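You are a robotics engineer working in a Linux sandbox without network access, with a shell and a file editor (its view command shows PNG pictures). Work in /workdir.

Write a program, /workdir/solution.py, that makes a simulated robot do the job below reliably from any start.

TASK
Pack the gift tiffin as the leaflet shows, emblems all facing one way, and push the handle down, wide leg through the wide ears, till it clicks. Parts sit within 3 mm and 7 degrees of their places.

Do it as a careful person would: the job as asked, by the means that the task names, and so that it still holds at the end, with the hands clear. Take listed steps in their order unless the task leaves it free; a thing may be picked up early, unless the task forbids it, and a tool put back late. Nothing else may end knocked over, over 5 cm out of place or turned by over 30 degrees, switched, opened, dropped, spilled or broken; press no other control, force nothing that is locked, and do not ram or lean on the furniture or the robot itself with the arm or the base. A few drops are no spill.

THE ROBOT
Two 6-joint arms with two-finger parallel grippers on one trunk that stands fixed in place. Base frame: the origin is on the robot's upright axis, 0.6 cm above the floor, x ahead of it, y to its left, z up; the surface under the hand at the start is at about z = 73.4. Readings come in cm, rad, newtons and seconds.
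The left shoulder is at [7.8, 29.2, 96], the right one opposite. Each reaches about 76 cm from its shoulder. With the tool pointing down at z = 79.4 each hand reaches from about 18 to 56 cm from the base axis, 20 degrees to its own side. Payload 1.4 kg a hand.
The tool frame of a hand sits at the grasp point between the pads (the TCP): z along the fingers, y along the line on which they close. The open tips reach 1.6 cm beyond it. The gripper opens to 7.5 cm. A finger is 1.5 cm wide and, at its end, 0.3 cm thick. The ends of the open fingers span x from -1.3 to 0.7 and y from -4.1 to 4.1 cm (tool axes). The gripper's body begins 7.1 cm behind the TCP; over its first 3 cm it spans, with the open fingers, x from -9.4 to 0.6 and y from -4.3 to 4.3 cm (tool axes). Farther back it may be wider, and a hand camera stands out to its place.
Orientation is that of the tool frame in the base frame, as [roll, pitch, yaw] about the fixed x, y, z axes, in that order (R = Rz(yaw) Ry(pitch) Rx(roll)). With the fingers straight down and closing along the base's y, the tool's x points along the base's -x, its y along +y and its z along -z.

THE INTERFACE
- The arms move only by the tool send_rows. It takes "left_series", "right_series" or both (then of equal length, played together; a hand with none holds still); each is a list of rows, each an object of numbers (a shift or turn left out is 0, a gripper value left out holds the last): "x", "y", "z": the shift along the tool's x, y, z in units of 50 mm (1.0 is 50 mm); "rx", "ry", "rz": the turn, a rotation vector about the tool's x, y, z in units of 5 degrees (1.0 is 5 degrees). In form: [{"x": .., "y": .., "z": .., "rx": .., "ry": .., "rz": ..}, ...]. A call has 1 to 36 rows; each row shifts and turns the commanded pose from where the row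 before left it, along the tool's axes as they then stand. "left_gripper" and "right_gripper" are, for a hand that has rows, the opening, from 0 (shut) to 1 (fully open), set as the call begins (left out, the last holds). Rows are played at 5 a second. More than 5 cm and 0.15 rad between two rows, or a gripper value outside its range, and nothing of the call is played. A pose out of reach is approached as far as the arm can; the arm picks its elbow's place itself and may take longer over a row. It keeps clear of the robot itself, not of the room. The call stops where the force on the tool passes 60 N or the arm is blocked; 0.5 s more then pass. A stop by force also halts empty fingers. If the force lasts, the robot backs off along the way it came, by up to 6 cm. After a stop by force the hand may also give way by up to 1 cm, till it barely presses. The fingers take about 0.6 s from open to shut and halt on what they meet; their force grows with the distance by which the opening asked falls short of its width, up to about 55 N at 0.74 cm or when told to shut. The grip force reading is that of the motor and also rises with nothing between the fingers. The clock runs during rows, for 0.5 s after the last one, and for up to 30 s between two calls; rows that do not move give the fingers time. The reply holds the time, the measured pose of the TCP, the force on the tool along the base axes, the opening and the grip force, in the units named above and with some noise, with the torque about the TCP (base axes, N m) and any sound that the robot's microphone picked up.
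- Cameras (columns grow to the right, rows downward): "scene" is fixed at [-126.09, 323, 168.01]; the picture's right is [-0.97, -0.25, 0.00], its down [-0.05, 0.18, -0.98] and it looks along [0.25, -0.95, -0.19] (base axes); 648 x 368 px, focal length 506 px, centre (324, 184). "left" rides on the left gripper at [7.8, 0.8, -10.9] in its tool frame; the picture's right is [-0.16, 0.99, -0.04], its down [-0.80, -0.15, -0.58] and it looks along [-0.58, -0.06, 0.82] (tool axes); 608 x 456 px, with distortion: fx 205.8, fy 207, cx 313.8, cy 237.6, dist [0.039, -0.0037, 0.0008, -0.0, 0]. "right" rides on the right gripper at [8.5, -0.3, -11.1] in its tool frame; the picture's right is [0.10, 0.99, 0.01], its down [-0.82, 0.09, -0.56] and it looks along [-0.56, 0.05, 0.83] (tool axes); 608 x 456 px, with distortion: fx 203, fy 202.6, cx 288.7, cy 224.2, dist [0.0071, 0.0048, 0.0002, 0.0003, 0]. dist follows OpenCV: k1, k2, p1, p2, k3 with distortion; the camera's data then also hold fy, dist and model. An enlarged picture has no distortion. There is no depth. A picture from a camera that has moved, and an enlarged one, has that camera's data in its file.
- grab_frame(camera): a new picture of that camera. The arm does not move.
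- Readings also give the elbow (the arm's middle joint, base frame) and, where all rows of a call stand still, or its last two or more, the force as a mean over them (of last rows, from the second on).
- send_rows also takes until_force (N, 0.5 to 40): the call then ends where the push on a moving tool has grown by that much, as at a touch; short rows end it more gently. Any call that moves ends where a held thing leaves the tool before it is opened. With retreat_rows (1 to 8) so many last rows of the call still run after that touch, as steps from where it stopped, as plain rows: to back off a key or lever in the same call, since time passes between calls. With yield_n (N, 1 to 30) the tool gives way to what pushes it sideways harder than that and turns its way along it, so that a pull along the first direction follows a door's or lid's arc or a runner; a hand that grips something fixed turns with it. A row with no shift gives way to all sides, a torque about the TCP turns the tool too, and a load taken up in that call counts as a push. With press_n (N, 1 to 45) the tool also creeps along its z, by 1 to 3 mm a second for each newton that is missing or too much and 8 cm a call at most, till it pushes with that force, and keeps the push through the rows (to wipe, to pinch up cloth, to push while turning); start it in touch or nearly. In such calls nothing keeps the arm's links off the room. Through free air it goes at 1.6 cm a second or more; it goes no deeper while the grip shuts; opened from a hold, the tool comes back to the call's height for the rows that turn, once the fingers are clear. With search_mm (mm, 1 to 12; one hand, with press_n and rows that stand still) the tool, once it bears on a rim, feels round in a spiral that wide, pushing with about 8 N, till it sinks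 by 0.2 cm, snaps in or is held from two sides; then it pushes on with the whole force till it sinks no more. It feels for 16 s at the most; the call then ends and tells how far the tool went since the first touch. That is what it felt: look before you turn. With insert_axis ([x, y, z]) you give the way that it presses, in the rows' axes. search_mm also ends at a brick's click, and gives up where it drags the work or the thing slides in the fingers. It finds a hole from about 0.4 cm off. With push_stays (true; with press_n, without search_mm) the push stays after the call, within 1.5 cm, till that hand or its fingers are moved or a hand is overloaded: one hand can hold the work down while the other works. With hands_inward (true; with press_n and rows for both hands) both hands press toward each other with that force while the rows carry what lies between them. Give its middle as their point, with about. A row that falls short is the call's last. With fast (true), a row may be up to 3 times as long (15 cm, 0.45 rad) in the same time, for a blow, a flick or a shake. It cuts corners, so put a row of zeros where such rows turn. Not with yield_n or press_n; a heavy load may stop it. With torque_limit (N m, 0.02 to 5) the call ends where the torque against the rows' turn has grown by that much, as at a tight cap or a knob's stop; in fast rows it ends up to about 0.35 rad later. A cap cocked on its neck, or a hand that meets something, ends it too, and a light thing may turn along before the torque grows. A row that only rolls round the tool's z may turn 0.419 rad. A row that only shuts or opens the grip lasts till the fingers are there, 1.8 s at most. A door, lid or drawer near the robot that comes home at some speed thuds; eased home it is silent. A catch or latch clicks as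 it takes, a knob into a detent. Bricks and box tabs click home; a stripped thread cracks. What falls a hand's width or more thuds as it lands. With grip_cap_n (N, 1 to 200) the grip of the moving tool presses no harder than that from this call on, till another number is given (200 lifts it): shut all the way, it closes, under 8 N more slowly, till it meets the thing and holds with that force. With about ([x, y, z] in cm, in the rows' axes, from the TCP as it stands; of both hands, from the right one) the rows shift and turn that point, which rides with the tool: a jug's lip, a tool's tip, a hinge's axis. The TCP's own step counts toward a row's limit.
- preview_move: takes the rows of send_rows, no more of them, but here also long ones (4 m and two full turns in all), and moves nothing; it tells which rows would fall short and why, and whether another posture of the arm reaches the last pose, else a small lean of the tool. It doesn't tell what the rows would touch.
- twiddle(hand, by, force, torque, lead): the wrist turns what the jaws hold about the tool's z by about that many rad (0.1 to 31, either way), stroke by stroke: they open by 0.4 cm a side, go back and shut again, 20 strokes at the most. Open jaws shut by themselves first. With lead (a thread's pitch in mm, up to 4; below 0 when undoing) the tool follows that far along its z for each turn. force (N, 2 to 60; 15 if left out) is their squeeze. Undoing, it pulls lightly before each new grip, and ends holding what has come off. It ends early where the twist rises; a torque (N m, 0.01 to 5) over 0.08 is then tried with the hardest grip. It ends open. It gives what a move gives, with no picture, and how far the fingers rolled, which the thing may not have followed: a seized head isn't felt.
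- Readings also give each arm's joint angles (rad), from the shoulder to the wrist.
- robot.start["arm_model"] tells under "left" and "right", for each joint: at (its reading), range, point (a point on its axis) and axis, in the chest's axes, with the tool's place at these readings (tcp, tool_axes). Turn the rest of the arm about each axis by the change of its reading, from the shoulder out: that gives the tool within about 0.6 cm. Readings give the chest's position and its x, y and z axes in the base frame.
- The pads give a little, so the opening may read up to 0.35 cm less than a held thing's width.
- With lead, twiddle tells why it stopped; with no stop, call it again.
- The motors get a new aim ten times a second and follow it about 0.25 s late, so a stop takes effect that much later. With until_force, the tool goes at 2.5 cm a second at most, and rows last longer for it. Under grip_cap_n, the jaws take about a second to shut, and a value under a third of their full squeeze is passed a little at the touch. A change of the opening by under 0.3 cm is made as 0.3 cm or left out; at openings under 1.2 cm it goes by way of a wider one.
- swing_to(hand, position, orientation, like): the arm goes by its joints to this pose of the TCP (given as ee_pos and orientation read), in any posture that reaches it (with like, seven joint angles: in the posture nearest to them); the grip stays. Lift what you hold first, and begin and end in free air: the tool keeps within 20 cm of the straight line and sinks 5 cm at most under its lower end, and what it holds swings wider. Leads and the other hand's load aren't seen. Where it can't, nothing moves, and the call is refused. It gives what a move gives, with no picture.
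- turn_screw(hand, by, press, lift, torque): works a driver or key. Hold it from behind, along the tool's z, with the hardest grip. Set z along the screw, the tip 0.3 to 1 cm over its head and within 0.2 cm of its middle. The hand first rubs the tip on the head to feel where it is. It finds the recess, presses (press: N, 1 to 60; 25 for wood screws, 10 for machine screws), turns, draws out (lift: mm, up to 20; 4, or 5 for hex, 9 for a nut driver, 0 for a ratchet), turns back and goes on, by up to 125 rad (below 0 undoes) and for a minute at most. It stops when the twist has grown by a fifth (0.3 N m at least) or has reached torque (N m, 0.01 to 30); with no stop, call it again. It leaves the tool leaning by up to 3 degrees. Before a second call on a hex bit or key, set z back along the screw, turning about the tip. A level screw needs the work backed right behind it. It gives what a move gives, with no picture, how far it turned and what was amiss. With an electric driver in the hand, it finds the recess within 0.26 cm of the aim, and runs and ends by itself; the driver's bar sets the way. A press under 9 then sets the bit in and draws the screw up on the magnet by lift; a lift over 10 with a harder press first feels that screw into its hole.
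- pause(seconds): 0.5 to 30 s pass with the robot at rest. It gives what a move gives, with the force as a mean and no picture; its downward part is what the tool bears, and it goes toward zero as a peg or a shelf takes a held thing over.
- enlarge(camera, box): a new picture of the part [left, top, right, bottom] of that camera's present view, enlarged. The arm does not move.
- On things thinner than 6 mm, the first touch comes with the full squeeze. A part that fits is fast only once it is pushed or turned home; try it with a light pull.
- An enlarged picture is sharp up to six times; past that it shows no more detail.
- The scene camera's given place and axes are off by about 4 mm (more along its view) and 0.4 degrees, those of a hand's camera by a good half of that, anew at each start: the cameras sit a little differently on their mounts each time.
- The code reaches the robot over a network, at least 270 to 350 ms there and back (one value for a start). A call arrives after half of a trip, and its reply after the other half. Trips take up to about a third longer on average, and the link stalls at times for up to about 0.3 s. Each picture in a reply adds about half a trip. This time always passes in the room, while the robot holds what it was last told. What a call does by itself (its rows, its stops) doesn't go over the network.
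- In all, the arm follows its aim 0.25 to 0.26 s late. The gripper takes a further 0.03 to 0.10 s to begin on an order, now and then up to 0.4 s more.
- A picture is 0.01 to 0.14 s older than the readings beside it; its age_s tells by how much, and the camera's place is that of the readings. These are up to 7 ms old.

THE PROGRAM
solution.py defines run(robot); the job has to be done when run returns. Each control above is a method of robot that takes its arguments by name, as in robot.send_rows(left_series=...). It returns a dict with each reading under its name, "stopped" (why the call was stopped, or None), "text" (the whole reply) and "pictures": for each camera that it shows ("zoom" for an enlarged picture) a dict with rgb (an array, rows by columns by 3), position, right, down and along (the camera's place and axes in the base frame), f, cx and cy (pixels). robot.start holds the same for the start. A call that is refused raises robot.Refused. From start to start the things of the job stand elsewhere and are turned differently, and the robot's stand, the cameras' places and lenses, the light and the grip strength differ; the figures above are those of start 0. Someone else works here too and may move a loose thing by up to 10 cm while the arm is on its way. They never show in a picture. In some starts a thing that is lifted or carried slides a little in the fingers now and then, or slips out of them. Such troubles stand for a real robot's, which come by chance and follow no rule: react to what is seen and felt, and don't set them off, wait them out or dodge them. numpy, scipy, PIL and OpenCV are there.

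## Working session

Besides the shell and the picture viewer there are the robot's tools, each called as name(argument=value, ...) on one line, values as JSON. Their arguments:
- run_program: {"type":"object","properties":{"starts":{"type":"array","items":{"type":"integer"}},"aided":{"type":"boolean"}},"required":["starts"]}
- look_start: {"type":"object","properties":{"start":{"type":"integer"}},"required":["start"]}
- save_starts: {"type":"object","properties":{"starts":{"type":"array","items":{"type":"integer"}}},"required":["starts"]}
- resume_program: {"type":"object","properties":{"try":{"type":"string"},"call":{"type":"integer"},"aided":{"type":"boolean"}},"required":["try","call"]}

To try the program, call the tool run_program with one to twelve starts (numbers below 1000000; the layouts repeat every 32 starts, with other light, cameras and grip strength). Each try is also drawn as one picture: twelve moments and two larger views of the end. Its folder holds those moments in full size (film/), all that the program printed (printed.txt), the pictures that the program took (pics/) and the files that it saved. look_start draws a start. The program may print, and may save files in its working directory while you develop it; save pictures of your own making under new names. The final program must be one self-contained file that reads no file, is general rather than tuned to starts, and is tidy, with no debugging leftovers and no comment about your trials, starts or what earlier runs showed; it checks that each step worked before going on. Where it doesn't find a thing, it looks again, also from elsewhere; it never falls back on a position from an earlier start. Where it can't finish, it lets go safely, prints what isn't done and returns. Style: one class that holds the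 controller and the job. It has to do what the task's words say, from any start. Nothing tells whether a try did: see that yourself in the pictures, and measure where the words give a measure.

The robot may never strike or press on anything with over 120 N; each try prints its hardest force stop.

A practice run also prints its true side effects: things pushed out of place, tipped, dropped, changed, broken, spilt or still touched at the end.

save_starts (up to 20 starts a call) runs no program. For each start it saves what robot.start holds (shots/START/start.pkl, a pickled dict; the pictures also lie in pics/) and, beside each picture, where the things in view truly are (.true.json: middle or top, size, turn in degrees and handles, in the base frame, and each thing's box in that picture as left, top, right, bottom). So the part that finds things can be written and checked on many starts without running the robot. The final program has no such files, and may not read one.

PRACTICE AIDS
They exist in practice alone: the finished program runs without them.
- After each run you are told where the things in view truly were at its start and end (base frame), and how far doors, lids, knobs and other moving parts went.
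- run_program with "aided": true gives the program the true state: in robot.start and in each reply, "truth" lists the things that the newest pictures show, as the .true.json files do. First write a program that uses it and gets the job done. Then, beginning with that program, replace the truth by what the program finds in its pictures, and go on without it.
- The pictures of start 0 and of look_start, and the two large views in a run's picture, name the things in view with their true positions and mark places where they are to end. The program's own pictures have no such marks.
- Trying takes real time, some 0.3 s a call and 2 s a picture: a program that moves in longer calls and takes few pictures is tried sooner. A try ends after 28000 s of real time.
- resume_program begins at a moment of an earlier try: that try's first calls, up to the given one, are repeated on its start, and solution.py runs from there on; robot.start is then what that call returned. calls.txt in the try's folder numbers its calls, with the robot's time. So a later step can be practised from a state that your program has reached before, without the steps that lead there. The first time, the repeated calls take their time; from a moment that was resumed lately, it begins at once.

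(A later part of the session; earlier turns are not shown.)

```bash
cd /workdir && sed -n 1,520p src/g_job.py
```

```text
# ---------------------------------------------------------------- The job

# What may be wrong at first: log of the parts' size, the table's height, and for each arm its
# joint zeros, the joints' sag for each cm of overhang, its base and its camera's seat.
ARM_DOUBT = [0.015, 0.02, 0.015, 0.05, 0.05, 0.05, 1e-6, 3e-4, 2e-4, 1e-4, 1e-4, 1e-4,
             1.0, 1.0, 1.0, 0.05, 0.05, 0.05, 0.005, 0.005, 0.005]
MODEL_DOUBT = np.array([0.03, 1.2] + 2 * ARM_DOUBT)
LEAST_WIDTH = {"tin": 0.12, "tub": 4.6, "lid": 1.4, "handle": 1.3}
CAMERA_WANDER = np.array([0.05, 0.05, 0.07, 0.002, 0.002, 0.002])


class TiffinPacker:
    """Drives both arms through the job. A step that goes wrong raises RuntimeError."""

    def __init__(self, robot):
        self.robot, self.reading = robot, robot.start
        self.model = np.zeros(len(MODEL_DOUBT))
        self.spots, self.sightings, self.misfit = [], [], 0.0
        self.things = [Record(name=name, shape=shape, tint=np.array(tint), tints=[], level=level, pose=None,
                              spot=None, lost=True, lead=0.0, packed=False,
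                              rest=STAND_FLOOR if shape is HANDLE else 0.0)
                       for name, shape, tint, level in STEPS]
        self.surveyed = False
        self.stand = None
        self.footing = []
        self.site = None
        self.drift = np.zeros(6)
        self.clicked = False
        self.setbacks = 0
        self.arms = []
        for index, name in enumerate(SHOULDERS):
            tool = self.read_tool(name)
            joints = solve_joints(name, tool)[0]
            lens = robot.start["pictures"][name]
            camera = inv(tool) @ camera_of(lens)
            self.arms.append(Record(
                name=name, wanted=joints, command=joints, lead=np.zeros(6), lens=make_view(lens),
                given_camera=camera, camera=camera, table_colour=None, opening=FULL_OPENING,
                load=None, hold=None, loose=False, origin=None, plan=None, tries=0, way_out=None,
                parked=False, columns=2 + 21 * index + np.arange(21)))
        self.busy = self.arms[0]

    # ------------------------------------------------------------ Calibration

    @property
    def scale(self):
        return np.exp(self.model[0])

    @property
    def table(self):
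        return 74.0 + self.model[1]

    @property
    def packed(self):
        return [thing for thing in self.things if thing.packed]

    @property
    def missing(self):
        return [thing.name for thing in self.things if thing.lost]

    @property
    def base(self):
        """The top tin of the stack."""
        return next((thing for thing in self.packed[::-1] if thing.shape.kind == "tin"), None)

    def read_tool(self, name):
        rotation = Rotation.from_euler("xyz", self.reading[name + "_orientation"]).as_rotvec()
        return from_vector([*self.reading[name + "_ee_pos"], *rotation])

    def true_frames(self, arm, joints):
        zeros, sag, base, _ = np.split(self.model[arm.columns], [6, 12, 15])
        joints = joints + zeros + sag * overhangs(arm.name, joints)
        return shift(*base) @ np.array(joint_frames(arm.name, joints))

    def joints_for(self, arm, tool):
        """The joint readings at which the tool truly has this pose, and their slack."""
        zeros, sag, base, _ = np.split(self.model[arm.columns], [6, 12, 15])
        tool = shift(*-base) @ tool
        offsets = zeros + sag * overhangs(arm.name, solve_joints(arm.name, tool, zeros)[0])
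        return solve_joints(arm.name, tool, offsets)

    def tool(self, arm):
        return self.true_frames(arm, solve_joints(arm.name, self.read_tool(arm.name))[0])[-1]

    def aim(self, arm):
        return self.true_frames(arm, arm.wanted)[-1]

    def camera_seat(self, arm):
        return from_vector(self.model[arm.columns[15:]]) @ arm.camera

    def linearised(self, sighting):
        """Where a sighting puts its part, the slopes by the model, and the arm's and fit's noise."""
        frames = self.true_frames(sighting.arm, sighting.joints)
        camera = frames[-1] @ self.camera_seat(sighting.arm)
        pose = camera @ stretched(sighting.pose, self.scale)
        swings = motion_slopes(frames, pose[:3, 3])
        joints = np.transpose([swings[k][:, 3 + axis] for k, (_, axis) in enumerate(LINKS)])
        sag = joints * overhangs(sighting.arm.name, sighting.joints)
        ray = np.r_[(pose - camera)[:3, 3], 0, 0, 0]
        wander = motion_slopes([camera], pose[:3, 3])[0] * CAMERA_WANDER
        axes = np.kron(np.eye(2), pose[:3, :3])
        noise = axes @ sighting.covariance @ axes.T + np.outer(ray, ray) * 0.003**2
        return pose, np.c_[ray, joints, sag, np.eye(6, 3), swings[-1]], wander @ wander.T, noise

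    def adjust(self):
        """One least-squares step on the model and the spots where parts stood; gives the misfit."""
        count = len(self.model)
        terms = [(np.arange(count), np.eye(count), self.model, np.diag(MODEL_DOUBT**2))]
        for index, spot in enumerate(self.spots):
            spot.columns = count + 6 * index + np.arange(6)
            if spot.rest is not None:
                height = spot.rest * self.scale
                miss = [spot.pose[2, 3] - self.table - height, -spot.pose[1, 2], spot.pose[0, 2]]
                slopes = np.c_[[-height, 0, 0], [-1, 0, 0], np.eye(3)]
                terms.append(([0, 1, *spot.columns[2:5]], slopes, miss, np.diag(spot.play)**2))
        for sighting in self.sightings:
            spot = self.spots[sighting.spot]
            pose, slopes, wander, noise = self.linearised(sighting)
            miss = difference(pose, spot.pose)
            spot.latest = displaced(spot.pose, wander @ np.linalg.solve(wander + noise, miss))
            terms.append(([0, *sighting.arm.columns, *spot.columns], np.c_[slopes, -np.eye(6)],
                          miss, wander + noise))
        step, misfit = least_squares(terms, count + 6 * len(self.spots))
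        self.model = self.model + step[:count]
        for spot in self.spots:
            spot.pose = displaced(spot.pose, step[spot.columns])
        return misfit

    def record(self, view, thing, fit):
        """Adds a sighting at the part's last spot or else at a new one; False if neither fits."""
        loose = thing.shape.kind == "handle"
        fresh = Record(pose=view.camera @ stretched(fit.pose, self.scale), rest=thing.rest,
                       play=[0.15, 0.04, 0.04] if loose else [0.04, 0.003, 0.003])
        covariance = inv(fit.information + np.diag([1] * 5 + [100])) + np.diag([0] * 3 + [0.004**2] * 3)
        for spot in [len(self.spots)] if thing.spot is None else [thing.spot, len(self.spots)]:
            before = copy.deepcopy((self.model, self.spots))
            if spot == len(self.spots):
                self.spots.append(fresh)
            self.sightings.append(Record(arm=view.arm, joints=view.joints, spot=spot, pose=fit.pose,
                                         covariance=covariance))
            misfit = [self.adjust() for _ in range(3)][-1]
            if misfit < self.misfit + 40:
                self.misfit, thing.spot, thing.lost = misfit, spot, False
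                thing.tints += fit.tints
                for other in self.things:
                    if other.spot is not None:
                        other.pose = self.spots[other.spot].latest
                for other in self.packed:
                    if other is not self.base:
                        rise = (other.rest - self.base.rest) * self.scale
                        other.spot, other.pose = None, shift(z=rise) @ self.base.pose
                if thing.rest in (0, STAND_FLOOR):
                    self.footing.append(spot)
                if thing.rest == STAND_FLOOR:
                    self.stand = spot
                view.camera = self.true_frames(view.arm, view.joints)[-1] @ self.camera_seat(view.arm)
                return True
            self.model, self.spots = before
            self.sightings.pop()
        return False

    # ------------------------------------------------------------ Seeing

    def solids_of(self, thing, pose):
        return [apply(pose, corners * self.scale) for corners in thing.shape.solids]

    def picture(self, arm, solids=None, margin=1.0):
        """A new view from a hand: all that it sees, or enlarged round the given solids."""
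        size = np.array(arm.lens.clear.shape[::-1])
        low, high = 0 * size, size
        if solids is not None:
            points = apply(inv(self.tool(arm) @ self.camera_seat(arm)), np.vstack(solids))
            low = project(arm.lens, points - [margin, margin, 0]).min(axis=0).clip(0, size - 80)
            high = project(arm.lens, points + [margin, margin, 0]).max(axis=0).clip(low + 80, size)
        reply = self.robot.enlarge(camera=arm.name, box=[int(edge) for edge in (*low, *high)])
        view = make_view(reply["pictures"]["zoom"])
        tool = camera_of(reply["pictures"]["zoom"]) @ inv(arm.given_camera)
        view.arm, view.joints = arm, solve_joints(arm.name, tool)[0]
        view.camera = self.true_frames(arm, view.joints)[-1] @ self.camera_seat(arm)
        return view

    def seat_camera(self, arm):
        """Finds the camera's true place on its hand by the fingertips, and the table's colour."""
        view = self.picture(arm, [apply(self.tool(arm), tip) for tip in FINGERTIPS.solids])
        fit = fit_shape(view, FINGERTIPS, [inv(arm.given_camera)], 1.0, 0.001, -1.1)
        error = (arm.given_camera @ fit.pose)[:3, 3]
        if fit.support > 0.6 and norm(error) < 1.3:
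            arm.camera = shift(*-error) @ arm.given_camera
        lens = self.uncovered(Record(**vars(arm.lens), arm=arm))
        pixels = project(lens, apply(inv(view.camera), block(range(35, 58), range(-15, 30), [self.table])))
        arm.table_colour = np.median(pixels_at(lens.rgb, pixels[pixels_at(lens.clear, pixels) > 0]), axis=0)

    def near_wall(self, view):
        """The pixels in which the top tin's wall stands before what is in the tin."""
        pose, height = inv(view.camera) @ self.base.pose, self.base.shape.height
        mouth = apply(pose, lathe([(4.42, height), (4.42, height + 1)]) * self.scale)
        return area_of(view, self.solids_of(self.base, pose)[:1], 0.1) & (1 - area_of(view, [mouth], -0.1))

    def uncovered(self, view, thing=None, pose=None):
        """The view without what the fingers cover, and what covers a part at the given pose."""
        to_camera = inv(self.camera_seat(view.arm))
        covered = area_of(view, [apply(to_camera, piece) for piece in gripper_solids(self.width(view.arm))], 0.2)
        stacked = thing and self.is_over_stack(pose)
        if stacked and thing.shape is TUB:
            covered |= self.near_wall(view)
        for other in self.things if thing else []:
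            if other is thing or other.lost or other.packed and stacked:
                continue
            mine, theirs = inv(view.camera) @ pose, inv(view.camera) @ other.pose
            nearer = norm(apply(theirs, other.shape.middle)) < norm(apply(mine, thing.shape.middle))
            if nearer or other is view.arm.load:
                area = area_of(view, self.solids_of(other, theirs), 0.15)
                inside = other.shape is TUB and self.is_over_stack(other.pose)
                covered |= area & (1 - self.near_wall(view)) if inside else area
        view = Record(**{**vars(view), "clear": view.clear & (1 - covered)})
        if thing:
            beam = apply(inv(view.camera), AROUND_BEAM)
            view.unsure = area_of(view, [beam[beam[:, 2] > 1]], 0)
        return view

    def sunk_depth(self, thing, pose):
        """How much of a part's foot is hidden in the stack or in the handle's stand."""
        if thing.rest == STAND_FLOOR:
            return STAND_TOP - STAND_FLOOR + 0.2
        if thing.shape is TUB or thing.rest == 0 or not self.is_over_stack(pose):
            return -1.0
        if thing.packed:
            return 0.8
        return self.base.shape.height - (pose - self.base.pose)[2, 3] / self.scale + (-0.3 if thing.shape is LID else 0.3)

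    def may_be(self, thing, tints):
        """Whether tints are those of a part; before the parts are told apart, of any of its shape."""
        alike = [other for other in self.things if other.shape is thing.shape]
        if not tints:
            return False
        if not self.surveyed:
            return max(likeness(tints[0], other.tint) for other in alike) > 0.15
        nearest = min(alike, key=lambda other: norm(other.tint - tints[0]))
        return (nearest.tint == thing.tint).all() and likeness(tints[0], thing.tint) > 0.15

    def overlay(self, view, thing, pose, spreads=SPREADS[-1:]):
        """Draws a part's outline onto the edges right beside it, with no search."""
        seen = stretched(inv(view.camera) @ pose, 1 / self.scale)
        return snap_outline(self.uncovered(view, thing, pose), thing.shape, seen,
                            self.sunk_depth(thing, pose), [0.01] * 3, spreads)

    def match(self, view, thing, guesses, reach, lean, rough=False):
        """Fits a part near the guessed poses; None unless its outline and its paint are there."""
        view = self.uncovered(view, thing, guesses[0])
        poses = stretched(inv(view.camera) @ guesses, 1 / self.scale)
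        if apply(poses[0], thing.shape.middle)[0, 2] < 6:
            return None
        known = thing.shape.turns is None or thing.packed or self.is_over_stack(guesses[0]) and not thing.lost
        fit = fit_shape(view, thing.shape, poses, reach, lean, self.sunk_depth(thing, guesses[0]),
                        () if rough else (0,) if known else (0, np.pi))
        if fit.shown * fit.support < 0.28 or fit.support < (0.5 if rough else 0.7 if thing.lost else 0.6):
            return None
        paint = paint_of(view, thing.shape, fit.pose)
        tints = [] if paint is None or fit.shown < 0.6 else [tint_of(paint, view.arm.table_colour)]
        if thing.lost and not self.may_be(thing, tints):
            return None
        if not known and not rough:
            agrees = fit.pose[:3, 0] @ poses[0][:3, 0]
            earlier = 0.0 if thing.lost or abs(agrees) < 0.9 else np.sign(agrees) * min(thing.lead, 20)
            lead = fit.merit - fit.rival.merit + earlier
            thing.lead, fit = abs(lead), fit if lead >= 0 else fit.rival
        return Record(**vars(fit), tints=tints)

    def measure(self, view, thing, guess=None, reach=1.5):
        """Measures a standing part in a view; False if it is not there."""
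        unsure = sum(sighting.arm is view.arm for sighting in self.sightings) < 3
        lean = 0.06 if unsure or thing.rest in (None, STAND_FLOOR) else 0.015
        guess = thing.pose if guess is None else guess
        fit = self.match(view, thing, [guess], 4.5 if unsure and not thing.lost else reach, lean)
        return fit is not None and self.record(view, thing, fit)

    def measure_load(self, view):
        """Measures how the load sits in the fingers.

        It may be where it was, shifted, or swung about the line between the fingers; a greater
        change counts only if it fits the picture clearly better.
        """
        arm, thing, camera = view.arm, view.arm.load, self.camera_seat(view.arm)
        tool = view.camera @ inv(camera)
        fits = [self.overlay(view, thing, tool @ arm.hold)]
        fits[0].pose = stretched(inv(camera) @ arm.hold, 1 / self.scale)
        if fits[0].shown > 0.55 and self.sunk_depth(thing, tool @ arm.hold) < 1:
            fits.append(self.overlay(view, thing, tool @ arm.hold, SPREADS))
            for swings in ([0], [0, 7, -7, 14, -14, 22, -22, 30, -30, 40, -40]):
                fits += filter(None, [self.match(view, thing, tool @ swung(arm.hold, swings), 1.5, 0.08)])
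                if max(fit.support for fit in fits) > 0.8:
                    break
        caution = 0.035 if thing.shape is TUB else 0.01
        fit = fits[np.argmax([fit.support - caution * index for index, fit in enumerate(fits)])]
        if fit.support < 0.55 and fit.shown > 0.15:
            arm.loose = True
            raise RuntimeError(f"the {thing.name} is not as it was in the fingers")
        arm.hold = camera @ stretched(fit.pose, self.scale)
        thing.pose = tool @ arm.hold

    def measure_tub(self, view, tub):
        """Measures a tub in the top tin, where the ray to its lid meets the height it must have."""
        seat, height = self.seat_of(tub), TUB.ring[1] * self.scale
        fit = self.match(view, tub, [seat], 2.0, 0.03)
        if fit is None:
            return False
        top = apply(view.camera @ stretched(fit.pose, self.scale), [0, 0, height])[0]
        ray, excess = top - view.camera[:3, 3], top[2] - seat[2, 3] - height
        tub.pose = shift(*top - ray * excess / ray[2]) @ shift(z=-height)
        return abs(excess) < 1.2

    def look(self, arm, *things, reach=1.5):
        """Measures the load and the given parts in one picture; a part that should show and doesn't is lost."""
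        shown = [*things, arm.load] if arm.load else things
        view = self.picture(arm, [solid for thing in shown for solid in self.solids_of(thing, thing.pose)], reach)
        if arm.load:
            self.measure_load(view)
        for thing in things:
            if not self.measure(view, thing, reach=reach) and self.overlay(view, thing, thing.pose).shown > 0.4:
                thing.lost = True
                raise RuntimeError(f"the {thing.name} is not where it was")
        return view

    def candidates(self, view, thing):
        """Places on the table at which a view shows the part's round edge, or the handle's wood."""
        radius, height = thing.shape.ring
        xs, ys = np.mgrid[8:84:0.2, -58:92:0.2]
        seen = apply(inv(view.camera), np.dstack([xs, ys, 0 * xs + self.table + (thing.rest + height) * self.scale]))
        pixels = np.float32(project(view, seen))
        clear = pixels_at(self.uncovered(view).clear, pixels) * (norm(seen, axis=2) < 68)
        if radius:
            image = cv2.remap(view.image, pixels, None, cv2.INTER_LINEAR)
            scores = ring_scores(image, clear, radius * self.scale / 0.2)
        else:
            wood = likeness(tint_of(cv2.blur(view.rgb, (3, 3)), view.arm.table_colour), thing.tint)
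            wood = pixels_at(wood, pixels) * clear
            scores = cv2.GaussianBlur(wood, (0, 0), 4) - cv2.GaussianBlur(wood, (0, 0), 12)
            scores = 3 * cv2.GaussianBlur(scores.clip(0)**2, (0, 0), 9)**0.5
        for other in self.things:
            if not other.lost and other.rest == thing.rest:
                scores[np.hypot(xs - other.pose[0, 3], ys - other.pose[1, 3]) < 5] = 0
        for _ in range(6):
            best = np.unravel_index(scores.argmax(), scores.shape)
            if scores[best] > 0.3:
                yield shift(xs[best], ys[best], self.table + thing.rest * self.scale)
            scores[np.hypot(xs - xs[best], ys - ys[best]) < 4] = 0

    def spot_in(self, view, thing):
        """Tries the likely places of a lost part in a wide view, then enlarged; True if found."""
        view.camera = self.true_frames(view.arm, view.joints)[-1] @ self.camera_seat(view.arm)
        if not thing.packed:
            thing.rest = STAND_FLOOR if thing.shape is HANDLE else 0.0
        yaws = np.arange(0, 180, 15 if thing.shape is HANDLE else 180) * DEG
        fits = [self.match(view, thing, place @ turn(Z, yaws), 3.0, 0.04, rough=True)
                for place in self.candidates(view, thing)]
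        for fit in sorted(filter(None, fits), key=lambda fit: -fit.support)[:3]:
            guess = view.camera @ stretched(fit.pose, self.scale)
            taken = any(norm((other.pose - guess)[:2, 3]) < 4.5 for other in self.things
                        if not other.lost and other.rest == thing.rest)
            if not taken and self.measure(self.picture(view.arm, self.solids_of(thing, guess), 1.5), thing, guess):
                return True
        return False

    def search(self, arm):
        """Looks for all lost parts from where the hand is; tubs first, as they fix the table's height."""
        view, missed = self.picture(arm), []
        for thing in sorted(self.things, key=lambda thing: thing.shape is not TUB):
            ready = thing.shape is TUB or any(sighting.arm is arm for sighting in self.sightings)
            vain = not self.surveyed and any(shape is thing.shape for shape in missed)
            if thing.lost and ready and not vain and not self.spot_in(view, thing):
                missed.append(thing.shape)

    def tell_apart(self):
        """Gives the parts of each shape the names that suit their paints best, and notes the paints."""
        for shape in (TUB, FLAT_TIN):
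            alike = [thing for thing in self.things if thing.shape is shape]
            order = min(itertools.permutations(map(copy.copy, alike)), key=lambda order: norm(
                [np.median(seen.tints, axis=0) - thing.tint for seen, thing in zip(order, alike)]))
            for seen, thing in zip(order, alike):
                thing.pose, thing.spot, thing.lead, thing.tints = seen.pose, seen.spot, seen.lead, seen.tints
        self.things[1].tints = self.things[2].tints = self.things[1].tints + self.things[2].tints
        for thing in self.things:
            thing.tint = np.median(thing.tints, axis=0)
        self.surveyed = True

    def review(self, arm, count):
        """Measures again a few known parts in plain view, far apart, to calibrate the arm."""
        lens = self.uncovered(Record(**vars(arm.lens), arm=arm))
        to_camera = inv(self.tool(arm) @ self.camera_seat(arm))
        plain = [thing for thing in self.things if not thing.lost and thing.shape is not HANDLE
                 and pixels_at(lens.clear, project(lens, self.solids_of(thing, to_camera @ thing.pose)[0])).all()
                 and norm((to_camera @ thing.pose)[:3, 3]) < 60]
        plain.sort(key=lambda thing: (to_camera @ thing.pose)[0, 3])
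        chosen = [plain[k] for k in set(np.linspace(0, len(plain) - 1, count).astype(int)) if plain]
        for thing in sorted(chosen, key=lambda thing: thing.shape is TUB):
            self.measure(self.picture(arm, self.solids_of(thing, thing.pose), 4), thing, reach=2.5)

    def inspect(self, thing):
        """Looks for a part on the stack, from above; if it is not there, it counts as lost."""
        top = apply(self.seat_of(thing), [0, 0, thing.shape.height * self.scale])[0]
        top[2] = max(top[2], self.base.pose[2, 3] + self.base.shape.height * self.scale)
        plan = self.plan_view(top, (10 if thing.shape is TUB else 35) * DEG)
        self.travel(plan.arm, plan.tool, opening=FULL_OPENING)
        if thing.shape is TUB:
            view = self.look(plan.arm, self.base)
            thing.lost = not self.measure_tub(view, thing)
        else:
            view = self.picture(plan.arm, self.solids_of(thing, self.seat_of(thing)), 3)
            thing.rest = None
            thing.lost = not self.measure(view, thing, self.seat_of(thing), 3)

    def survey(self):
        """Finds every lost part, from one lookout after another; the first round calibrates too."""
        for index, (hand, *angles) in enumerate(LOOKOUTS):
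            arm, calibrating = self.arms[hand == "right"], not self.surveyed and index < 6
            if calibrating or self.missing:
                self.travel(arm, self.perch(arm, *np.radians(angles)), opening=FULL_OPENING)
            if calibrating:
                self.review(arm, 3)
            if self.missing:
                self.search(arm)
        if self.missing:
            raise RuntimeError("not found: " + ", ".join(self.missing))
        if not self.surveyed:
            self.tell_apart()

    # ------------------------------------------------------------ Moving

    def send(self, arm, joints, rest=2, opening=None, **options):
        """Plays joint angles as rows, then stands still for a few rows."""
        joints = np.vstack([arm.command, *joints])
        rows = rows_along(joint_frames(arm.name, joints)[-1]) if len(joints) > 1 else []
        rows += [{"x": 0.0}] * rest
        arm.command, arm.parked = joints[-1], False
        if opening is not None:
            arm.opening = opening
            options[arm.name + "_gripper"] = float(np.clip(opening / FULL_OPENING, 0, 1))
        for first in range(0, len(rows), 36):
            self.reading = self.robot.send_rows(**{arm.name + "_series": rows[first:first + 36]}, **options)
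            if arm.load:
                arm.load.pose = self.tool(arm) @ arm.hold
            self.clicked |= bool(re.search("heard:.*(snap|click)", self.reading["text"]))
            if self.reading["stopped"] or "out of reach" in self.reading["text"]:
                arm.wanted = arm.command = solve_joints(arm.name, self.read_tool(arm.name))[0]
                arm.lead = np.zeros(6)
                raise RuntimeError(f"the {arm.name} hand stopped: {self.reading['stopped'] or 'out of reach'}")

    def follow(self, arm, poses, **options):
        joints, slack = self.joints_for(arm, poses)
        if slack.min() < -0.03:
            raise RuntimeError(f"a pose is out of the {arm.name} hand's reach")
        arm.wanted = joints[-1]
        self.send(arm, (joints + arm.lead).clip(JOINT_LOW + 0.005, JOINT_HIGH - 0.005), **options)

    def miss(self, arm, goal):
        """How far the load, or else the fingertips, are from where the goal would put them."""
        point = arm.hold if arm.load else shift(z=TIP)
        return difference(goal @ point, self.tool(arm) @ point)

    def step(self, arm, goal, gain=(0.6, 0.6, 0.6, 0, 0, 0), **options):
        """A short straight move that also makes up a share of what the last one missed by."""
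        point = arm.hold if arm.load else shift(z=TIP)
        beyond = displaced(goal @ point, self.miss(arm, self.aim(arm)) * gain) @ inv(point)
        lead = arm.lead + self.joints_for(arm, beyond)[0] - self.joints_for(arm, goal)[0]
        arm.lead = lead / max(1, (abs(lead) / [0.04, 0.06, 0.06, 0.12, 0.1, 0.1]).max())
        self.follow(arm, straight(arm.name, self.aim(arm), goal, pace=0.35), **options)

    def settle(self, arm, goal, within, tries=6, twist=0.03):
        """Steps to a goal until the soft joints have brought the hand there, within cm and twist."""
        for attempt in range(tries):
            miss = self.miss(arm, goal)
            crooked = norm(miss[3:]) > twist and attempt < tries - 3
            if attempt and norm(miss[:3] * [1, 1, 0.5]) < within and not crooked:
                return
            self.step(arm, goal, [0.75] * 3 + [0.9 * crooked] * 3, rest=3)
            if self.push_on(arm) > 16:
                raise RuntimeError(f"the {arm.name} hand bears on something")

    def lower(self, arm, goal, heights, limit=np.inf, gain=0.6):
        """Steps to heights above a goal, or until the push on the hand has grown by a limit."""
        pushes = []
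        for height in heights:
            self.step(arm, shift(z=height) @ goal, (gain, gain, 0.6, 0, 0, 0))
            pushes.append(self.push_on(arm))
            if pushes[-1] > np.clip(pushes[0], 2, 6) + limit:
                return

    def creep(self, arm, offset):
        """Shifts the hand in steps so small that it does not overshoot."""
        start = self.aim(arm)
        for share in np.linspace(0, 1, int(norm(offset) / 0.1) + 2)[1:]:
            self.step(arm, shift(*share * offset) @ start, [0.3] * 3 + [0] * 3)
        for _ in range(8):
            if self.miss(arm, self.aim(arm))[:3] @ unit(offset) > 0.04:
                self.step(arm, self.aim(arm))

    def room(self, without=(), posts=(), floor=0.0):
        """What a hand has to keep clear of, apart from the given parts."""
        posts = [*posts, *[(*base[:2], 6.5, 102.0) for base in SHOULDERS.values()]]
        for thing in self.things:
            if thing.pose is not None and not any(thing is other for other in without):
                posts += self.posts_of(thing.shape, thing.pose)
        if self.stand is not None:
            blocks = apply(levelled(self.spots[self.stand].pose), block([-5, 0, 5], [0], [0]))
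            posts += [(x, y, 4.8, self.table + STAND_TOP * self.scale) for x, y, _ in blocks]
        near = [[6, -60], [6, 60], [30, -50], [30, 45]]
        fence = ConvexHull(near + [self.spots[spot].pose[:2, 3] for spot in self.footing]).equations
        return Record(posts=posts, fence=fence, table=self.table, floor=self.table + floor)

    def posts_of(self, shape, pose):
        tops = [(apply(pose, np.array([x, 0, top]) * self.scale)[0], radius) for x, radius, top in shape.posts]
        return [(x, y, radius * self.scale, z) for (x, y, z), radius in tops]

    def route(self, arm, goal):
        """The shortest clear way to a goal by two corners, one near either end."""
        room = self.room([arm.load], floor=3.5)
        balls = hand_balls(FULL_OPENING if arm.load is None else self.width(arm), arm.camera)
        if arm.load:
            holds = swung(arm.hold, [0, 40, -40] if arm.loose else [0])
            points = np.vstack(apply(shift(z=2 * arm.loose) @ holds, arm.load.shape.points[::11] * self.scale))
```

```bash
cd /workdir && sed -n 520,800p src/g_job.py
```

```text
            points = np.vstack(apply(shift(z=2 * arm.loose) @ holds, arm.load.shape.points[::11] * self.scale))
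            balls = np.r_[balls, np.c_[points, np.zeros(len(points))]]
        ends = np.array([self.aim(arm), goal])
        gaps, slack = clearance(room, balls, ends), min(self.joints_for(arm, ends)[1].min(), 0.05)

        def is_clear(start, end, margin):
            poses = straight(arm.name, start, end)
            away = norm(poses[:, None, :3, 3] - ends[:, :3, 3], axis=2)
            wanted = (gaps - 0.3 + 0.15 * away).min(axis=1).clip(None, margin)
            return (self.joints_for(arm, poses)[1].min() > slack - 0.01
                    and (clearance(room, balls, poses) > wanted).all())

        def corners(end, sidesteps, margin):
            steps = np.transpose(grid([8, 0, -5, -12, -24], sidesteps, [0, 2, 4, 8, 13, 19, 25]))
            steps = apply(turn(Z, bearing(SHOULDERS[arm.name], end[:3, 3])), steps)
            return [corner for corner in shift(*steps.T) @ end if is_clear(end, corner, margin)]

        def length(way):
            sides = norm(np.diff(np.array(way)[:, :3, 3], axis=0), axis=1)
            return sides.sum() + 2 * (sides > 0.1).sum()

        for sidesteps, margin in (([0], 2.0), ([0, 7, -7, 16, -16], 2.0), ([0, 4, -4, 11, -11], 1.0)):
            ways = itertools.product(ends[:1], *[corners(end, sidesteps, margin) for end in ends], [goal])
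            for way in sorted(ways, key=length)[:1500]:
                if is_clear(*way[1:3], margin):
                    return np.concatenate([straight(arm.name, *pair) for pair in zip(way, way[1:])])
        raise RuntimeError(f"the {arm.name} hand finds no clear way")

    def perch(self, arm, heading, tilt, roll=0.0):
        """A pose high over the table and near the shoulder."""
        pose = turn(Z, heading) @ shift(28 + 12 * tilt, 0, 3 + 6 * tilt) @ pointing(0, tilt)
        joints = solve_joints(arm.name, shift(*SHOULDERS[arm.name]) @ pose)[0]
        return self.true_frames(arm, joints + [0, 0, 0, 0, 0, roll])[-1]

    def park(self, arm):
        if not arm.parked:
            arm.way_out = None
            self.follow(arm, self.route(arm, self.perch(arm, PARKING[arm.name], 8 * DEG)), rest=0)
            arm.parked = True

    def travel(self, arm, goal, **options):
        self.park(self.arms[arm is self.arms[0]])
        self.busy, arm.way_out = arm, None
        self.follow(arm, self.route(arm, goal), rest=3, **options)
        arm.way_out = goal

    def withdraw(self, arm):
        if arm.way_out is not None:
            self.step(arm, arm.way_out, 0)
            arm.way_out = None

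    def width(self, arm):
        return self.reading[arm.name + "_gripper_width"]

    def push_on(self, arm):
        return self.reading[arm.name + "_ft_force"][2]

    # ------------------------------------------------------------ Planning

    def effort(self, arm, tools, room, opening, rises=(0, CARRY)):
        """How awkward each tool pose is, there and lifted; over BLOCKED if it cannot be taken."""
        poses = shift(z=np.reshape(rises, (-1,) + (1,) * (tools.ndim - 2))) @ tools
        joints, slack = self.joints_for(arm, poses)
        slack = slack.min(axis=0)
        gap = np.zeros(slack.shape)
        balls = hand_balls(opening, arm.camera)
        gap[slack > 0.04] = clearance(room, balls, poses[:, slack > 0.04]).min(axis=0)
        cost = 0.1 / slack.clip(0.01) + 1.5 / gap.clip(0.1, 3) + 0.25 * (joints[0, ..., 4:]**2).sum(axis=-1)
        return np.where(gap > 0.5, cost, BLOCKED + 20 - 10 * gap - 100 * slack.clip(None, 0.04))

    def variety(self, size):
        """Costs that grow with the setbacks, so that what keeps failing is tried in other ways."""
        return np.random.default_rng(self.setbacks).random(size) * np.clip(2 * self.setbacks - 2, 0, 8)

    def easiest(self, tools, costs, room, opening, rises):
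        """The arm and the tool pose of least effort; the poses are given for each arm or for both."""
        tools = np.broadcast_to(tools, (2, *np.shape(tools)[-3:]))
        costs = costs + np.array([self.effort(arm, poses, room, opening, rises) + (arm is not self.busy)
                                  for arm, poses in zip(self.arms, tools)])
        costs += self.variety(costs.shape)
        side, way = np.unravel_index(costs.argmin(), costs.shape)
        return Record(cost=costs.min(), arm=self.arms[side], tool=tools[side, way])

    def grips(self, thing, final):
        """Grasps, their costs and the opening for a part; fewer if it is to go into a tin."""
        depth, opening, tilts = {"tin": (2.2, 3.4, [-10, 0, 10, 20, 32, 44, 54]),
                                 "tub": (1.5, FULL_OPENING, [0, 10, 20, 30, 38, 45, 51, 57]),
                                 "lid": (1.15, 4.2, [0, 10, 20, 30, 38, 45, 51]),
                                 "handle": (1.3, 4.5, [40, 50, 60, 70])}[thing.shape.kind]
        if final and thing.shape is TUB:
            depth, tilts = (0.65, [14]) if thing is self.things[1] else (1.15, [12, 20, 28])
        return *grasps_of(thing.shape, self.scale, depth, tilts), opening

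    def efforts(self, thing, pose, room, final, rises=(0, CARRY)):
        """The effort of holding a part at a pose, as [arm, way to hold it, turn about it]."""
        grasps, costs, opening = self.grips(thing, final)
        return np.array([self.effort(arm, pose @ grasps, room, opening, rises) + costs[:, None] / 2
                         for arm in self.arms])

    def plan(self, thing, goal, rooms, final, start=None):
        """The best arm and grasp to take a part to a goal, with the rooms at either end."""
        start = thing.pose if start is None else start
        rises = (0, 7, 13.5) if thing.shape is HANDLE else (0, 10 if thing is self.things[1] and final else CARRY)
        costs = (self.efforts(thing, start, rooms[0], final)
                 + self.efforts(thing, goal, rooms[1], final, rises).min(axis=2, keepdims=True))
        costs += self.variety(costs.shape)
        side, *way = np.unravel_index(costs.argmin(), costs.shape)
        grasps, _, opening = self.grips(thing, final)
        return Record(cost=costs.min(), arm=self.arms[side], grasp=grasps[tuple(way)], opening=opening, goal=goal, final=final)

    def free_places(self, thing, middle, count):
        """Places on the table among the parts, with room round them and near a wanted middle."""
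        points = np.transpose(grid(np.arange(26, 60, 1.0), np.arange(-35, 65, 1.0)))
        edge = ConvexHull([self.spots[spot].pose[:2, 3] for spot in self.footing]).equations
        points = points[(points @ edge[:, :2].T + edge[:, 2]).max(axis=1) < 0]
        posts = np.array(self.room([thing]).posts)
        gaps = (norm(points[:, None] - posts[:, :2], axis=2) - posts[:, 2]).min(axis=1)
        gaps -= abs(thing.shape.points[:, 0]).max() * self.scale
        costs = np.where(gaps > 1, norm(points - middle, axis=1) + 25 / gaps.clip(1, 6), np.inf)
        for _ in range(count):
            if np.isfinite(costs.min()):
                best = points[costs.argmin()]
                costs[norm(points - best, axis=1) < 3.5] = np.inf
                yield shift(*best, self.table)

    def plan_stopover(self, thing, goal, rooms):
        """A move to a free place from which the part can be taken anew, to go on to its goal."""
        if thing.shape is HANDLE:
            raise RuntimeError("no hand can bring the handle to the tiffin")
        options = []
        yaws = np.arange(0, 360, 360 if thing.shape.turns is None else 45) * DEG
        middle = np.array([38, np.clip(thing.pose[1, 3], -15, 25)])
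        for place in self.free_places(thing, middle, 20):
            for pose in place @ turn(Z, yaws):
                option = self.plan(thing, pose, (rooms[0], rooms[0]), False)
                if option.cost < BLOCKED:
                    option.cost += self.plan(thing, goal, rooms, True, pose).cost
                options += [option] if option.cost < BLOCKED else []
            if len(options) >= 8:
                break
        if not options:
            raise RuntimeError(f"no hand can bring the {thing.name} to its place")
        return min(options, key=lambda option: option.cost)

    def plan_press(self, thing, pose, room):
        """The best arm and tool pose to push on a part's top, with the wrist nearly above it."""
        top = apply(pose, [0, 0, thing.shape.height * self.scale])[0]
        tilts = np.radians([10, 13, 16, 20, 24, 28])
        corner = -0.4 if thing.shape is LID else 0.0
        tools = [shift(*top) @ pointing(bearing(shoulder, top), tilts) @ shift(corner, 0, -TIP)
                 for shoulder in SHOULDERS.values()]
        return self.easiest(tools, ((tilts - tilts[0]) / (4 * DEG))**2, room, 1.0, (-1, 2))

    def plan_view(self, point, slant):
        """The best arm and tool pose to see a point past the fingers, that far from straight down."""
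        heading, tilt, distance = grid(np.arange(-90, 91, 30) * DEG, np.arange(-15, 45, 5) * DEG, [17, 20, 23, 26])
        sight = np.outer(distance, [-np.sin(17 * DEG), 0, np.cos(17 * DEG)])
        tools = [shift(*point) @ pointing(bearing(SHOULDERS[arm.name], point) + heading, tilt)
                 @ shift(*-(arm.camera[:3, 3] + sight).T) for arm in self.arms]
        costs = ((tilt + 17 * DEG - slant) / (8 * DEG))**2
        return self.easiest(tools, costs, self.room(), FULL_OPENING, (0, -1))

    def site_cost(self, site):
        """How awkward the whole job is with the deep tin standing at a site."""
        total, base, posts = 0.0, site, self.posts_of(DEEP_TIN, site)
        for index, thing in enumerate(self.things[1:], 2):
            seat = base @ shift(z=thing.level * self.scale)
            rooms = self.room(self.things[:index], posts), self.room(self.things[:index])
            cost = self.plan(thing, seat, rooms, True).cost
            if thing.shape is HANDLE:
                cost += self.plan_press(thing, seat, rooms[1]).cost
            elif cost > 12:
                cost = min(cost, 8 + self.efforts(thing, thing.pose, rooms[0], False).min()
                           + self.efforts(thing, seat, rooms[1], True).min())
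            total += min(cost, BLOCKED)
            posts = posts + self.posts_of(thing.shape, seat)
            base = seat if thing.shape.kind == "tin" else base
        return total

    def choose_site(self):
        """Where and how turned the deep tin is best set, for both arms and for the handle."""
        deep, handle = self.things[0], self.things[-1]
        options = [(self.site_cost(levelled(deep.pose)), levelled(deep.pose))]
        empty, full = self.room(self.things), self.room([deep])
        rise = shift(z=sum(thing.level for thing in self.things if thing.shape.turns is not None) * self.scale)
        for place in self.free_places(deep, np.array([34, 0]), 12):
            yaws = [bearing(base, place[:3, 3]) + angle * DEG for base in SHOULDERS.values()
                    for angle in (90, -90, 60, -60, 120, -120)]
            for site in place @ turn(Z, yaws):
                if self.plan(handle, rise @ site, (empty, empty), True).cost < BLOCKED:
                    move = min(self.plan(deep, site, (full, full), True).cost, 15)
                    options.append((self.site_cost(site) + move, site))
        return min(options, key=lambda option: option[0])[1]

    # ------------------------------------------------------------ Handling

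    def seat_of(self, thing):
        """Where a part belongs: on the top tin, but nearer to the line of the tins below."""
        return displaced(levelled(self.base.pose), -self.drift) @ shift(z=thing.level * self.scale)

    def is_over_stack(self, pose):
        return self.base is not None and norm((pose - self.base.pose)[:2, 3]) < 4

    def is_seated(self, thing):
        """Whether a part sits centred, fully down and, if it has ears, in line with the top tin."""
        miss = difference(thing.pose, self.seat_of(thing))
        twist = 0.0 if thing.shape.turns is None else abs(miss[5])
        if thing.shape is TUB:
            return norm(miss[:2]) < 0.2
        if thing.shape is HANDLE:
            return norm(miss[:2]) < 1.2 and miss[2] < 0.7 and twist < 12 * DEG
        return norm(miss[:2]) < 1.5 and miss[2] < 0.6 and lean_of(thing.pose) < 2.6 * DEG and twist < 2.5 * DEG

    def bring(self, thing, goal):
        """Moves a part to its goal, or to a stopover from which it can be taken better."""
        stack = self.packed if self.is_over_stack(thing.pose) else []
        rooms = self.room([thing, *stack]), self.room([thing, *self.packed])
        plan = self.plan(thing, goal, rooms, True)
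        if plan.cost > BLOCKED:
            plan = self.plan_stopover(thing, goal, rooms)
        self.pick(thing, plan, rooms[0])
        self.deliver(plan.arm)

    def pick(self, thing, plan, room):
        arm = plan.arm

        def hover(distance):
            upright = thing.rest not in (None, STAND_FLOOR)
            grasp = (levelled(thing.pose) if upright else thing.pose) @ plan.grasp
            return grasp @ shift(z=-distance) if thing.shape is HANDLE else shift(z=distance) @ grasp

        self.travel(arm, hover(CARRY), opening=plan.opening)
        self.look(arm, thing, reach=2.5)
        moved = norm(difference(hover(CARRY), arm.way_out) * [1, 1, 1, 6, 6, 6])
        if moved > 3 or self.effort(arm, hover(0)[None], room, plan.opening)[0] > BLOCKED:
            raise RuntimeError(f"the {thing.name} stands otherwise than planned for")
        self.step(arm, hover(3.2), 0.8)
        self.look(arm, thing)
        self.settle(arm, hover(2.4), 0.15, tries=4)
        arm.way_out = hover(CARRY)
        self.step(arm, hover(1.0))
        self.settle(arm, hover(0), 0.1, tries=3)
        self.grip(arm, thing)
        arm.plan, arm.way_out = plan, shift(z=CARRY) @ self.aim(arm)
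        self.lower(arm, self.aim(arm), (1.5, 3.5, CARRY) if thing.shape is HANDLE else (2, CARRY))
        self.look(arm)

    def grip(self, arm, thing):
        opening, thing.spot = arm.opening, None
        self.send(arm, [], rest=5, opening=0.0, grip_cap_n=20 if thing.shape is TUB else 200)
        if self.width(arm) < LEAST_WIDTH[thing.shape.kind]:
            self.send(arm, [], opening=opening)
            thing.lost = True
            raise RuntimeError(f"the fingers missed the {thing.name}")
        arm.load, arm.hold, arm.loose, arm.tries = thing, inv(self.tool(arm)) @ thing.pose, False, 0
        arm.origin, thing.rest = levelled(thing.pose), None

    def release_opening(self, arm):
        if arm.load.shape is TUB:
            return 5.49 * self.scale + (0.3 if arm.load is self.things[1] else 0.6)
        return self.width(arm) + (0.9 if arm.load.shape is HANDLE else 1.2)

    def let_go(self, arm):
        opening, arm.load = self.release_opening(arm), None
        self.send(arm, [], rest=3, opening=opening)

    def deliver(self, arm):
        """Takes the load where it is meant to go, or back to the table where that is not safe."""
        arm.tries += 1
        if arm.tries > 3 or arm.loose or self.missing:
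            self.set_aside(arm)
        elif not arm.plan.final or self.base is None:
            self.put_down(arm, arm.plan.goal)
        elif arm.load.shape is HANDLE:
            self.thread(arm)
        else:
            self.stack(arm)

    def best_turn(self, arm, places, room):
        """Of the poses given for the load, the one that suits the arm best; a round load may turn."""
        turns = turn(Z, np.arange(0, 360, 10 if arm.load.shape.turns is None else 360) * DEG)
```

```bash
cd /workdir && sed -n 800,1050p src/g_job.py
```

```text
        turns = turn(Z, np.arange(0, 360, 10 if arm.load.shape.turns is None else 360) * DEG)
        poses = (np.reshape(places, (-1, 1, 4, 4)) @ turns).reshape(-1, 4, 4)
        return poses[self.effort(arm, poses @ inv(arm.hold), room, self.width(arm) + 1).argmin()]

    def set_aside(self, arm):
        """Puts the load back where it stood if it is still above there, or else at a free place."""
        thing, places = arm.load, arm.origin
        if thing.shape is HANDLE:
            places = levelled(self.spots[self.stand].pose)
        elif self.is_over_stack(arm.origin) or norm((thing.pose - arm.origin)[:2, 3]) > 3:
            places = [place @ turn(Z, np.arange(0, 360, 30) * DEG)
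                      for place in self.free_places(thing, thing.pose[:2, 3], 5)]
        self.put_down(arm, places)

    def put_down(self, arm, places):
        """Sets the load on the table, or the handle in its stand."""
        thing = arm.load
        place = self.best_turn(arm, places, self.room([thing]))
        self.travel(arm, shift(z=CARRY + 3 * arm.loose) @ place @ inv(arm.hold))
        if not arm.loose:
            self.look(arm)
        rest, mouth = (STAND_FLOOR, STAND_TOP - 0.3) if thing.shape is HANDLE else (0.0, 1.5)
        goal = shift(z=self.table + rest * self.scale - place[2, 3]) @ place @ inv(arm.hold)
        if arm.loose:
            self.lower(arm, goal, np.arange(CARRY + 1, 0, -0.5), 6)
        else:
            self.settle(arm, shift(z=mouth) @ goal, 0.15, tries=5)
            self.lower(arm, goal, [*np.arange(0.4, mouth - 0.5, 0.9)[::-1], -0.1], 7)
        self.let_go(arm)
        thing.pose, thing.rest = goal @ arm.hold, rest
        self.withdraw(arm)
        self.look(arm, thing)

    def stack(self, arm):
        """Sets the load in or on the top tin, as low as the fingers can go."""
        thing, base = arm.load, self.base
        seat = self.seat_of(thing)
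        spin = inv(seat) @ self.best_turn(arm, seat, self.room([thing, *self.packed]))

        def goal(height=0.0):
            return shift(z=height) @ self.seat_of(thing) @ spin @ inv(arm.hold)

        def lowest():
            stop = finger_stop(inv(base.pose) @ goal(), self.release_opening(arm), base.shape, self.scale)
            return max(stop + 0.1, 0.55 if thing is self.things[2] else 0.4)

        mouth = (base.shape.height - thing.level) * self.scale
        self.travel(arm, goal(mouth + 4))
        self.look(arm, base)
        self.settle(arm, goal(mouth + 2), 0.25, twist=0.012)
        self.look(arm, base, reach=0.8)
        arm.way_out = goal(max(mouth + 2, CARRY))
        if thing.shape is TUB:
            self.lower(arm, goal(), np.arange(lowest() + 0.7, mouth + 1.5, 1.5)[::-1])
            self.look(arm, base, reach=0.8)
            self.settle(arm, goal(lowest()), 0.05, tries=9, twist=1)
        else:
            self.settle(arm, goal(mouth + 0.4), 0.08, tries=7, twist=0.012)
            self.lower(arm, goal(), (0.35, 0.05 if thing.shape is LID else -0.03))
        self.let_go(arm)
        thing.pose, base.spot = goal() @ arm.hold, None
        self.step(arm, shift(z=1.5) @ self.aim(arm), 0)
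        self.withdraw(arm)
        if thing.shape is not TUB:
            self.look(arm, thing)

    def reach_in(self, plan, outward, opening):
        """Brings the empty fingers to a planned pose in the top tin, along a line, checking by eye."""
        arm, base = plan.arm, self.base
        relative = shift(*-base.pose[:3, 3]) @ plan.tool

        def goal(distance):
            return shift(*base.pose[:3, 3] + distance * outward) @ relative

        if plan.cost > BLOCKED:
            raise RuntimeError(f"no hand gets at the tub in the {base.name}")
        self.travel(arm, goal(7), opening=opening)
        self.look(arm, base)
        self.settle(arm, goal(3.5), 0.12, tries=4)
        self.look(arm, base, reach=0.8)
        arm.way_out, base.spot = goal(7), None
        self.settle(arm, goal(1.5), 0.1, tries=4)
        self.step(arm, goal(0.6))
        self.settle(arm, goal(0), 0.08, tries=3)

    def slide(self, tub):
        """Takes a tub between the fingers where it stands, and slides it to the middle of its tin."""
        offset, opening = (self.seat_of(tub) - tub.pose)[:3, 3], 5.49 * self.scale + 0.7
        inward = shift(*offset * max(0, 1 - 0.8 / norm(offset)))
        tools = (inward @ tub.pose @ self.grips(tub, True)[0]).reshape(-1, 4, 4)
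        stops = np.array([finger_stop(inv(self.base.pose) @ tool, opening, self.base.shape, self.scale)
                          for tool in tools])
        plan = self.easiest(shift(z=stops.clip(0, 0.7)) @ tools, 10 * (stops + 0.5).clip(0),
                            self.room([tub, *self.packed]), opening, (0, 7))
        self.reach_in(plan, np.array([0, 0, 1]), opening)
        arm, tub.pose = plan.arm, shift(*-offset) @ self.seat_of(tub)
        self.grip(arm, tub)
        arm.plan = Record(final=True)
        arm.way_out = shift(z=CARRY) @ self.aim(arm)
        self.step(arm, shift(z=0.8) @ self.aim(arm))
        self.settle(arm, shift(z=0.55) @ self.seat_of(tub) @ inv(arm.hold), 0.05, tries=9, twist=1)
        self.let_go(arm)
        self.withdraw(arm)

    def nudge(self, tub):
        """Pushes a tub that is too deep to be gripped to the middle, with the shut fingers' side."""
        offset, lean = (self.seat_of(tub) - tub.pose)[:3, 3], 22 * DEG
        edge = (tub.pose @ turn(Z, bearing(offset, np.zeros(3)))
                @ shift(TUB.ring[0] * self.scale + 0.75, 0, TUB.height * self.scale - 0.6) @ turn(Y, -lean))
        tools = edge @ pointing(np.radians([90, -90]), 16 * DEG) @ shift(z=-TIP)
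        plan = self.easiest(tools, 0, self.room([tub, *self.packed]), 0.0, (0, 7))
        self.reach_in(plan, edge[:3, 2], 0.0)
        start = self.aim(plan.arm)
        self.creep(plan.arm, offset + 0.15 * unit(offset))
        self.creep(plan.arm, (start - self.aim(plan.arm))[:3, 3])
        self.withdraw(plan.arm)

    # ------------------------------------------------------------ The handle

    def thread(self, arm):
        """Feeds the handle's legs down through the ears, into the deep tin's sockets."""
        handle, base = arm.load, self.base

        def goal(height):
            return shift(z=height) @ self.seat_of(handle) @ inv(arm.hold)

        self.clicked = False
        mouth = (FLAT_TIN.height - 0.525 - handle.level) * self.scale
        self.travel(arm, goal(mouth + 3.2))
        self.look(arm, base)
        self.settle(arm, goal(mouth + 1.3), 0.15, twist=0.01)
        self.look(arm, base, reach=0.6)
        self.settle(arm, goal(mouth + 0.4), 0.08, tries=7, twist=0.012)
        arm.way_out, base.spot = goal(mouth + 2), None
        self.lower(arm, goal(0), [mouth - 0.3, *np.linspace(mouth - 1, 0, 12), -0.2], 7, gain=0.4)
        if self.miss(arm, goal(0))[2] < -0.8:
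            raise RuntimeError("the handle's legs catch on the way down")
        self.let_go(arm)
        arm.way_out = self.aim(arm) @ shift(z=-5)
        self.withdraw(arm)
        self.look(arm, handle)

    def press(self, thing, force):
        """Pushes a part straight down, a few newtons more at a time, up to a force or a click."""
        plan = self.plan_press(thing, thing.pose, self.room([thing, *self.packed]))
        arm, top = plan.arm, [0, 0, thing.shape.height * self.scale]
        planned = apply(thing.pose, top)[0]
        self.travel(arm, shift(z=2) @ plan.tool, opening=4.0)
        self.look(arm, thing)
        tool = shift(*apply(thing.pose, top)[0] - planned) @ plan.tool
        self.send(arm, [], rest=4, opening=0.5 if thing.shape is HANDLE else 0.0)
        self.settle(arm, shift(z=0.9) @ tool, 0.08)
        self.step(arm, shift(z=0.3) @ tool)
        lead, arm.way_out, thing.spot = arm.lead, shift(z=2) @ tool, None
        for depth in np.arange(0.2, 4.6, 0.3):
            if self.clicked or self.push_on(arm) > force:
                break
            arm.lead = lead + WRIST_YIELD * overhangs(arm.name, arm.wanted) * max(self.push_on(arm) - 4, 0)
            self.follow(arm, straight(arm.name, self.aim(arm), shift(z=-depth) @ tool))
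        arm.lead = lead
        self.withdraw(arm)

    # ------------------------------------------------------------ The whole job

    def advance(self, thing):
        """Does the next thing that there is to do for a part."""
        if self.surveyed and self.missing:
            self.search(self.busy)
        if self.busy.load:
            self.deliver(self.busy)
            return
        if thing.lost and self.base and not self.base.lost:
            self.inspect(thing)
        self.survey()
        if self.base is None:
            if self.site is None:
                self.site = self.choose_site()
            thing.packed = norm(difference(thing.pose, self.site) * [1, 1, 0, 0, 0, 8]) < 1.5
            if not thing.packed:
                self.bring(thing, self.site)
        elif not self.is_over_stack(thing.pose):
            self.bring(thing, self.seat_of(thing))
        else:
            if thing.spot is None:
                self.inspect(thing)
            if not thing.lost:
                self.finish(thing)

    def finish(self, thing):
        """Accepts a part on the stack, or else corrects it."""
        base = self.base
        if self.is_seated(thing):
            if thing.shape is HANDLE:
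                self.press(thing, 45)
                if not self.clicked:
                    raise RuntimeError("the handle did not click")
            elif thing.shape is LID:
                self.press(thing, 30)
                base.shape = CLOSED_TIN
            elif thing.shape is FLAT_TIN:
                miss = difference(thing.pose, self.seat_of(thing)).clip(-0.17, 0.17)
                self.drift = miss * [0.6, 0.6, 0, 0, 0, 0.6]
            thing.packed, thing.rest, thing.spot = True, base.rest + thing.level, None
        elif thing is self.things[1]:
            self.nudge(thing)
        elif thing.shape is TUB:
            self.slide(thing)
        else:
            self.bring(thing, self.seat_of(thing))

    def recover(self):
        """After trouble: backs off, and notes whether the load is gone."""
        arm = self.busy
        self.setbacks += 1
        if arm.load:
            self.send(arm, [], rest=4)
            if self.width(arm) < LEAST_WIDTH[arm.load.shape.kind]:
                arm.load.lost, arm.load = True, None
        self.withdraw(arm)
        if self.base is None and arm.load is None:
            self.site = None

    def attempt(self, action, *arguments):
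        try:
            action(*arguments)
            return True
        except (RuntimeError, ValueError, cv2.error, self.robot.Refused) as trouble:
            print("Trouble:", trouble)
            return False

    def pack(self):
        for arm in self.arms:
            self.seat_camera(arm)
        for thing in self.things:
            self.setbacks = 0
            for _ in range(16):
                if not thing.packed and not self.attempt(self.advance, thing):
                    self.attempt(self.recover)
            if not thing.packed:
                break
        for _ in range(3):
            if self.busy.load and not self.attempt(self.set_aside, self.busy):
                self.attempt(self.recover)
        for arm in self.arms:
            self.attempt(self.park, arm)
        left = [thing.name for thing in self.things if not thing.packed]
        print("Not done: " + ", ".join(left) if left else "The tiffin is packed.")


def run(robot):
    TiffinPacker(robot).pack()
```

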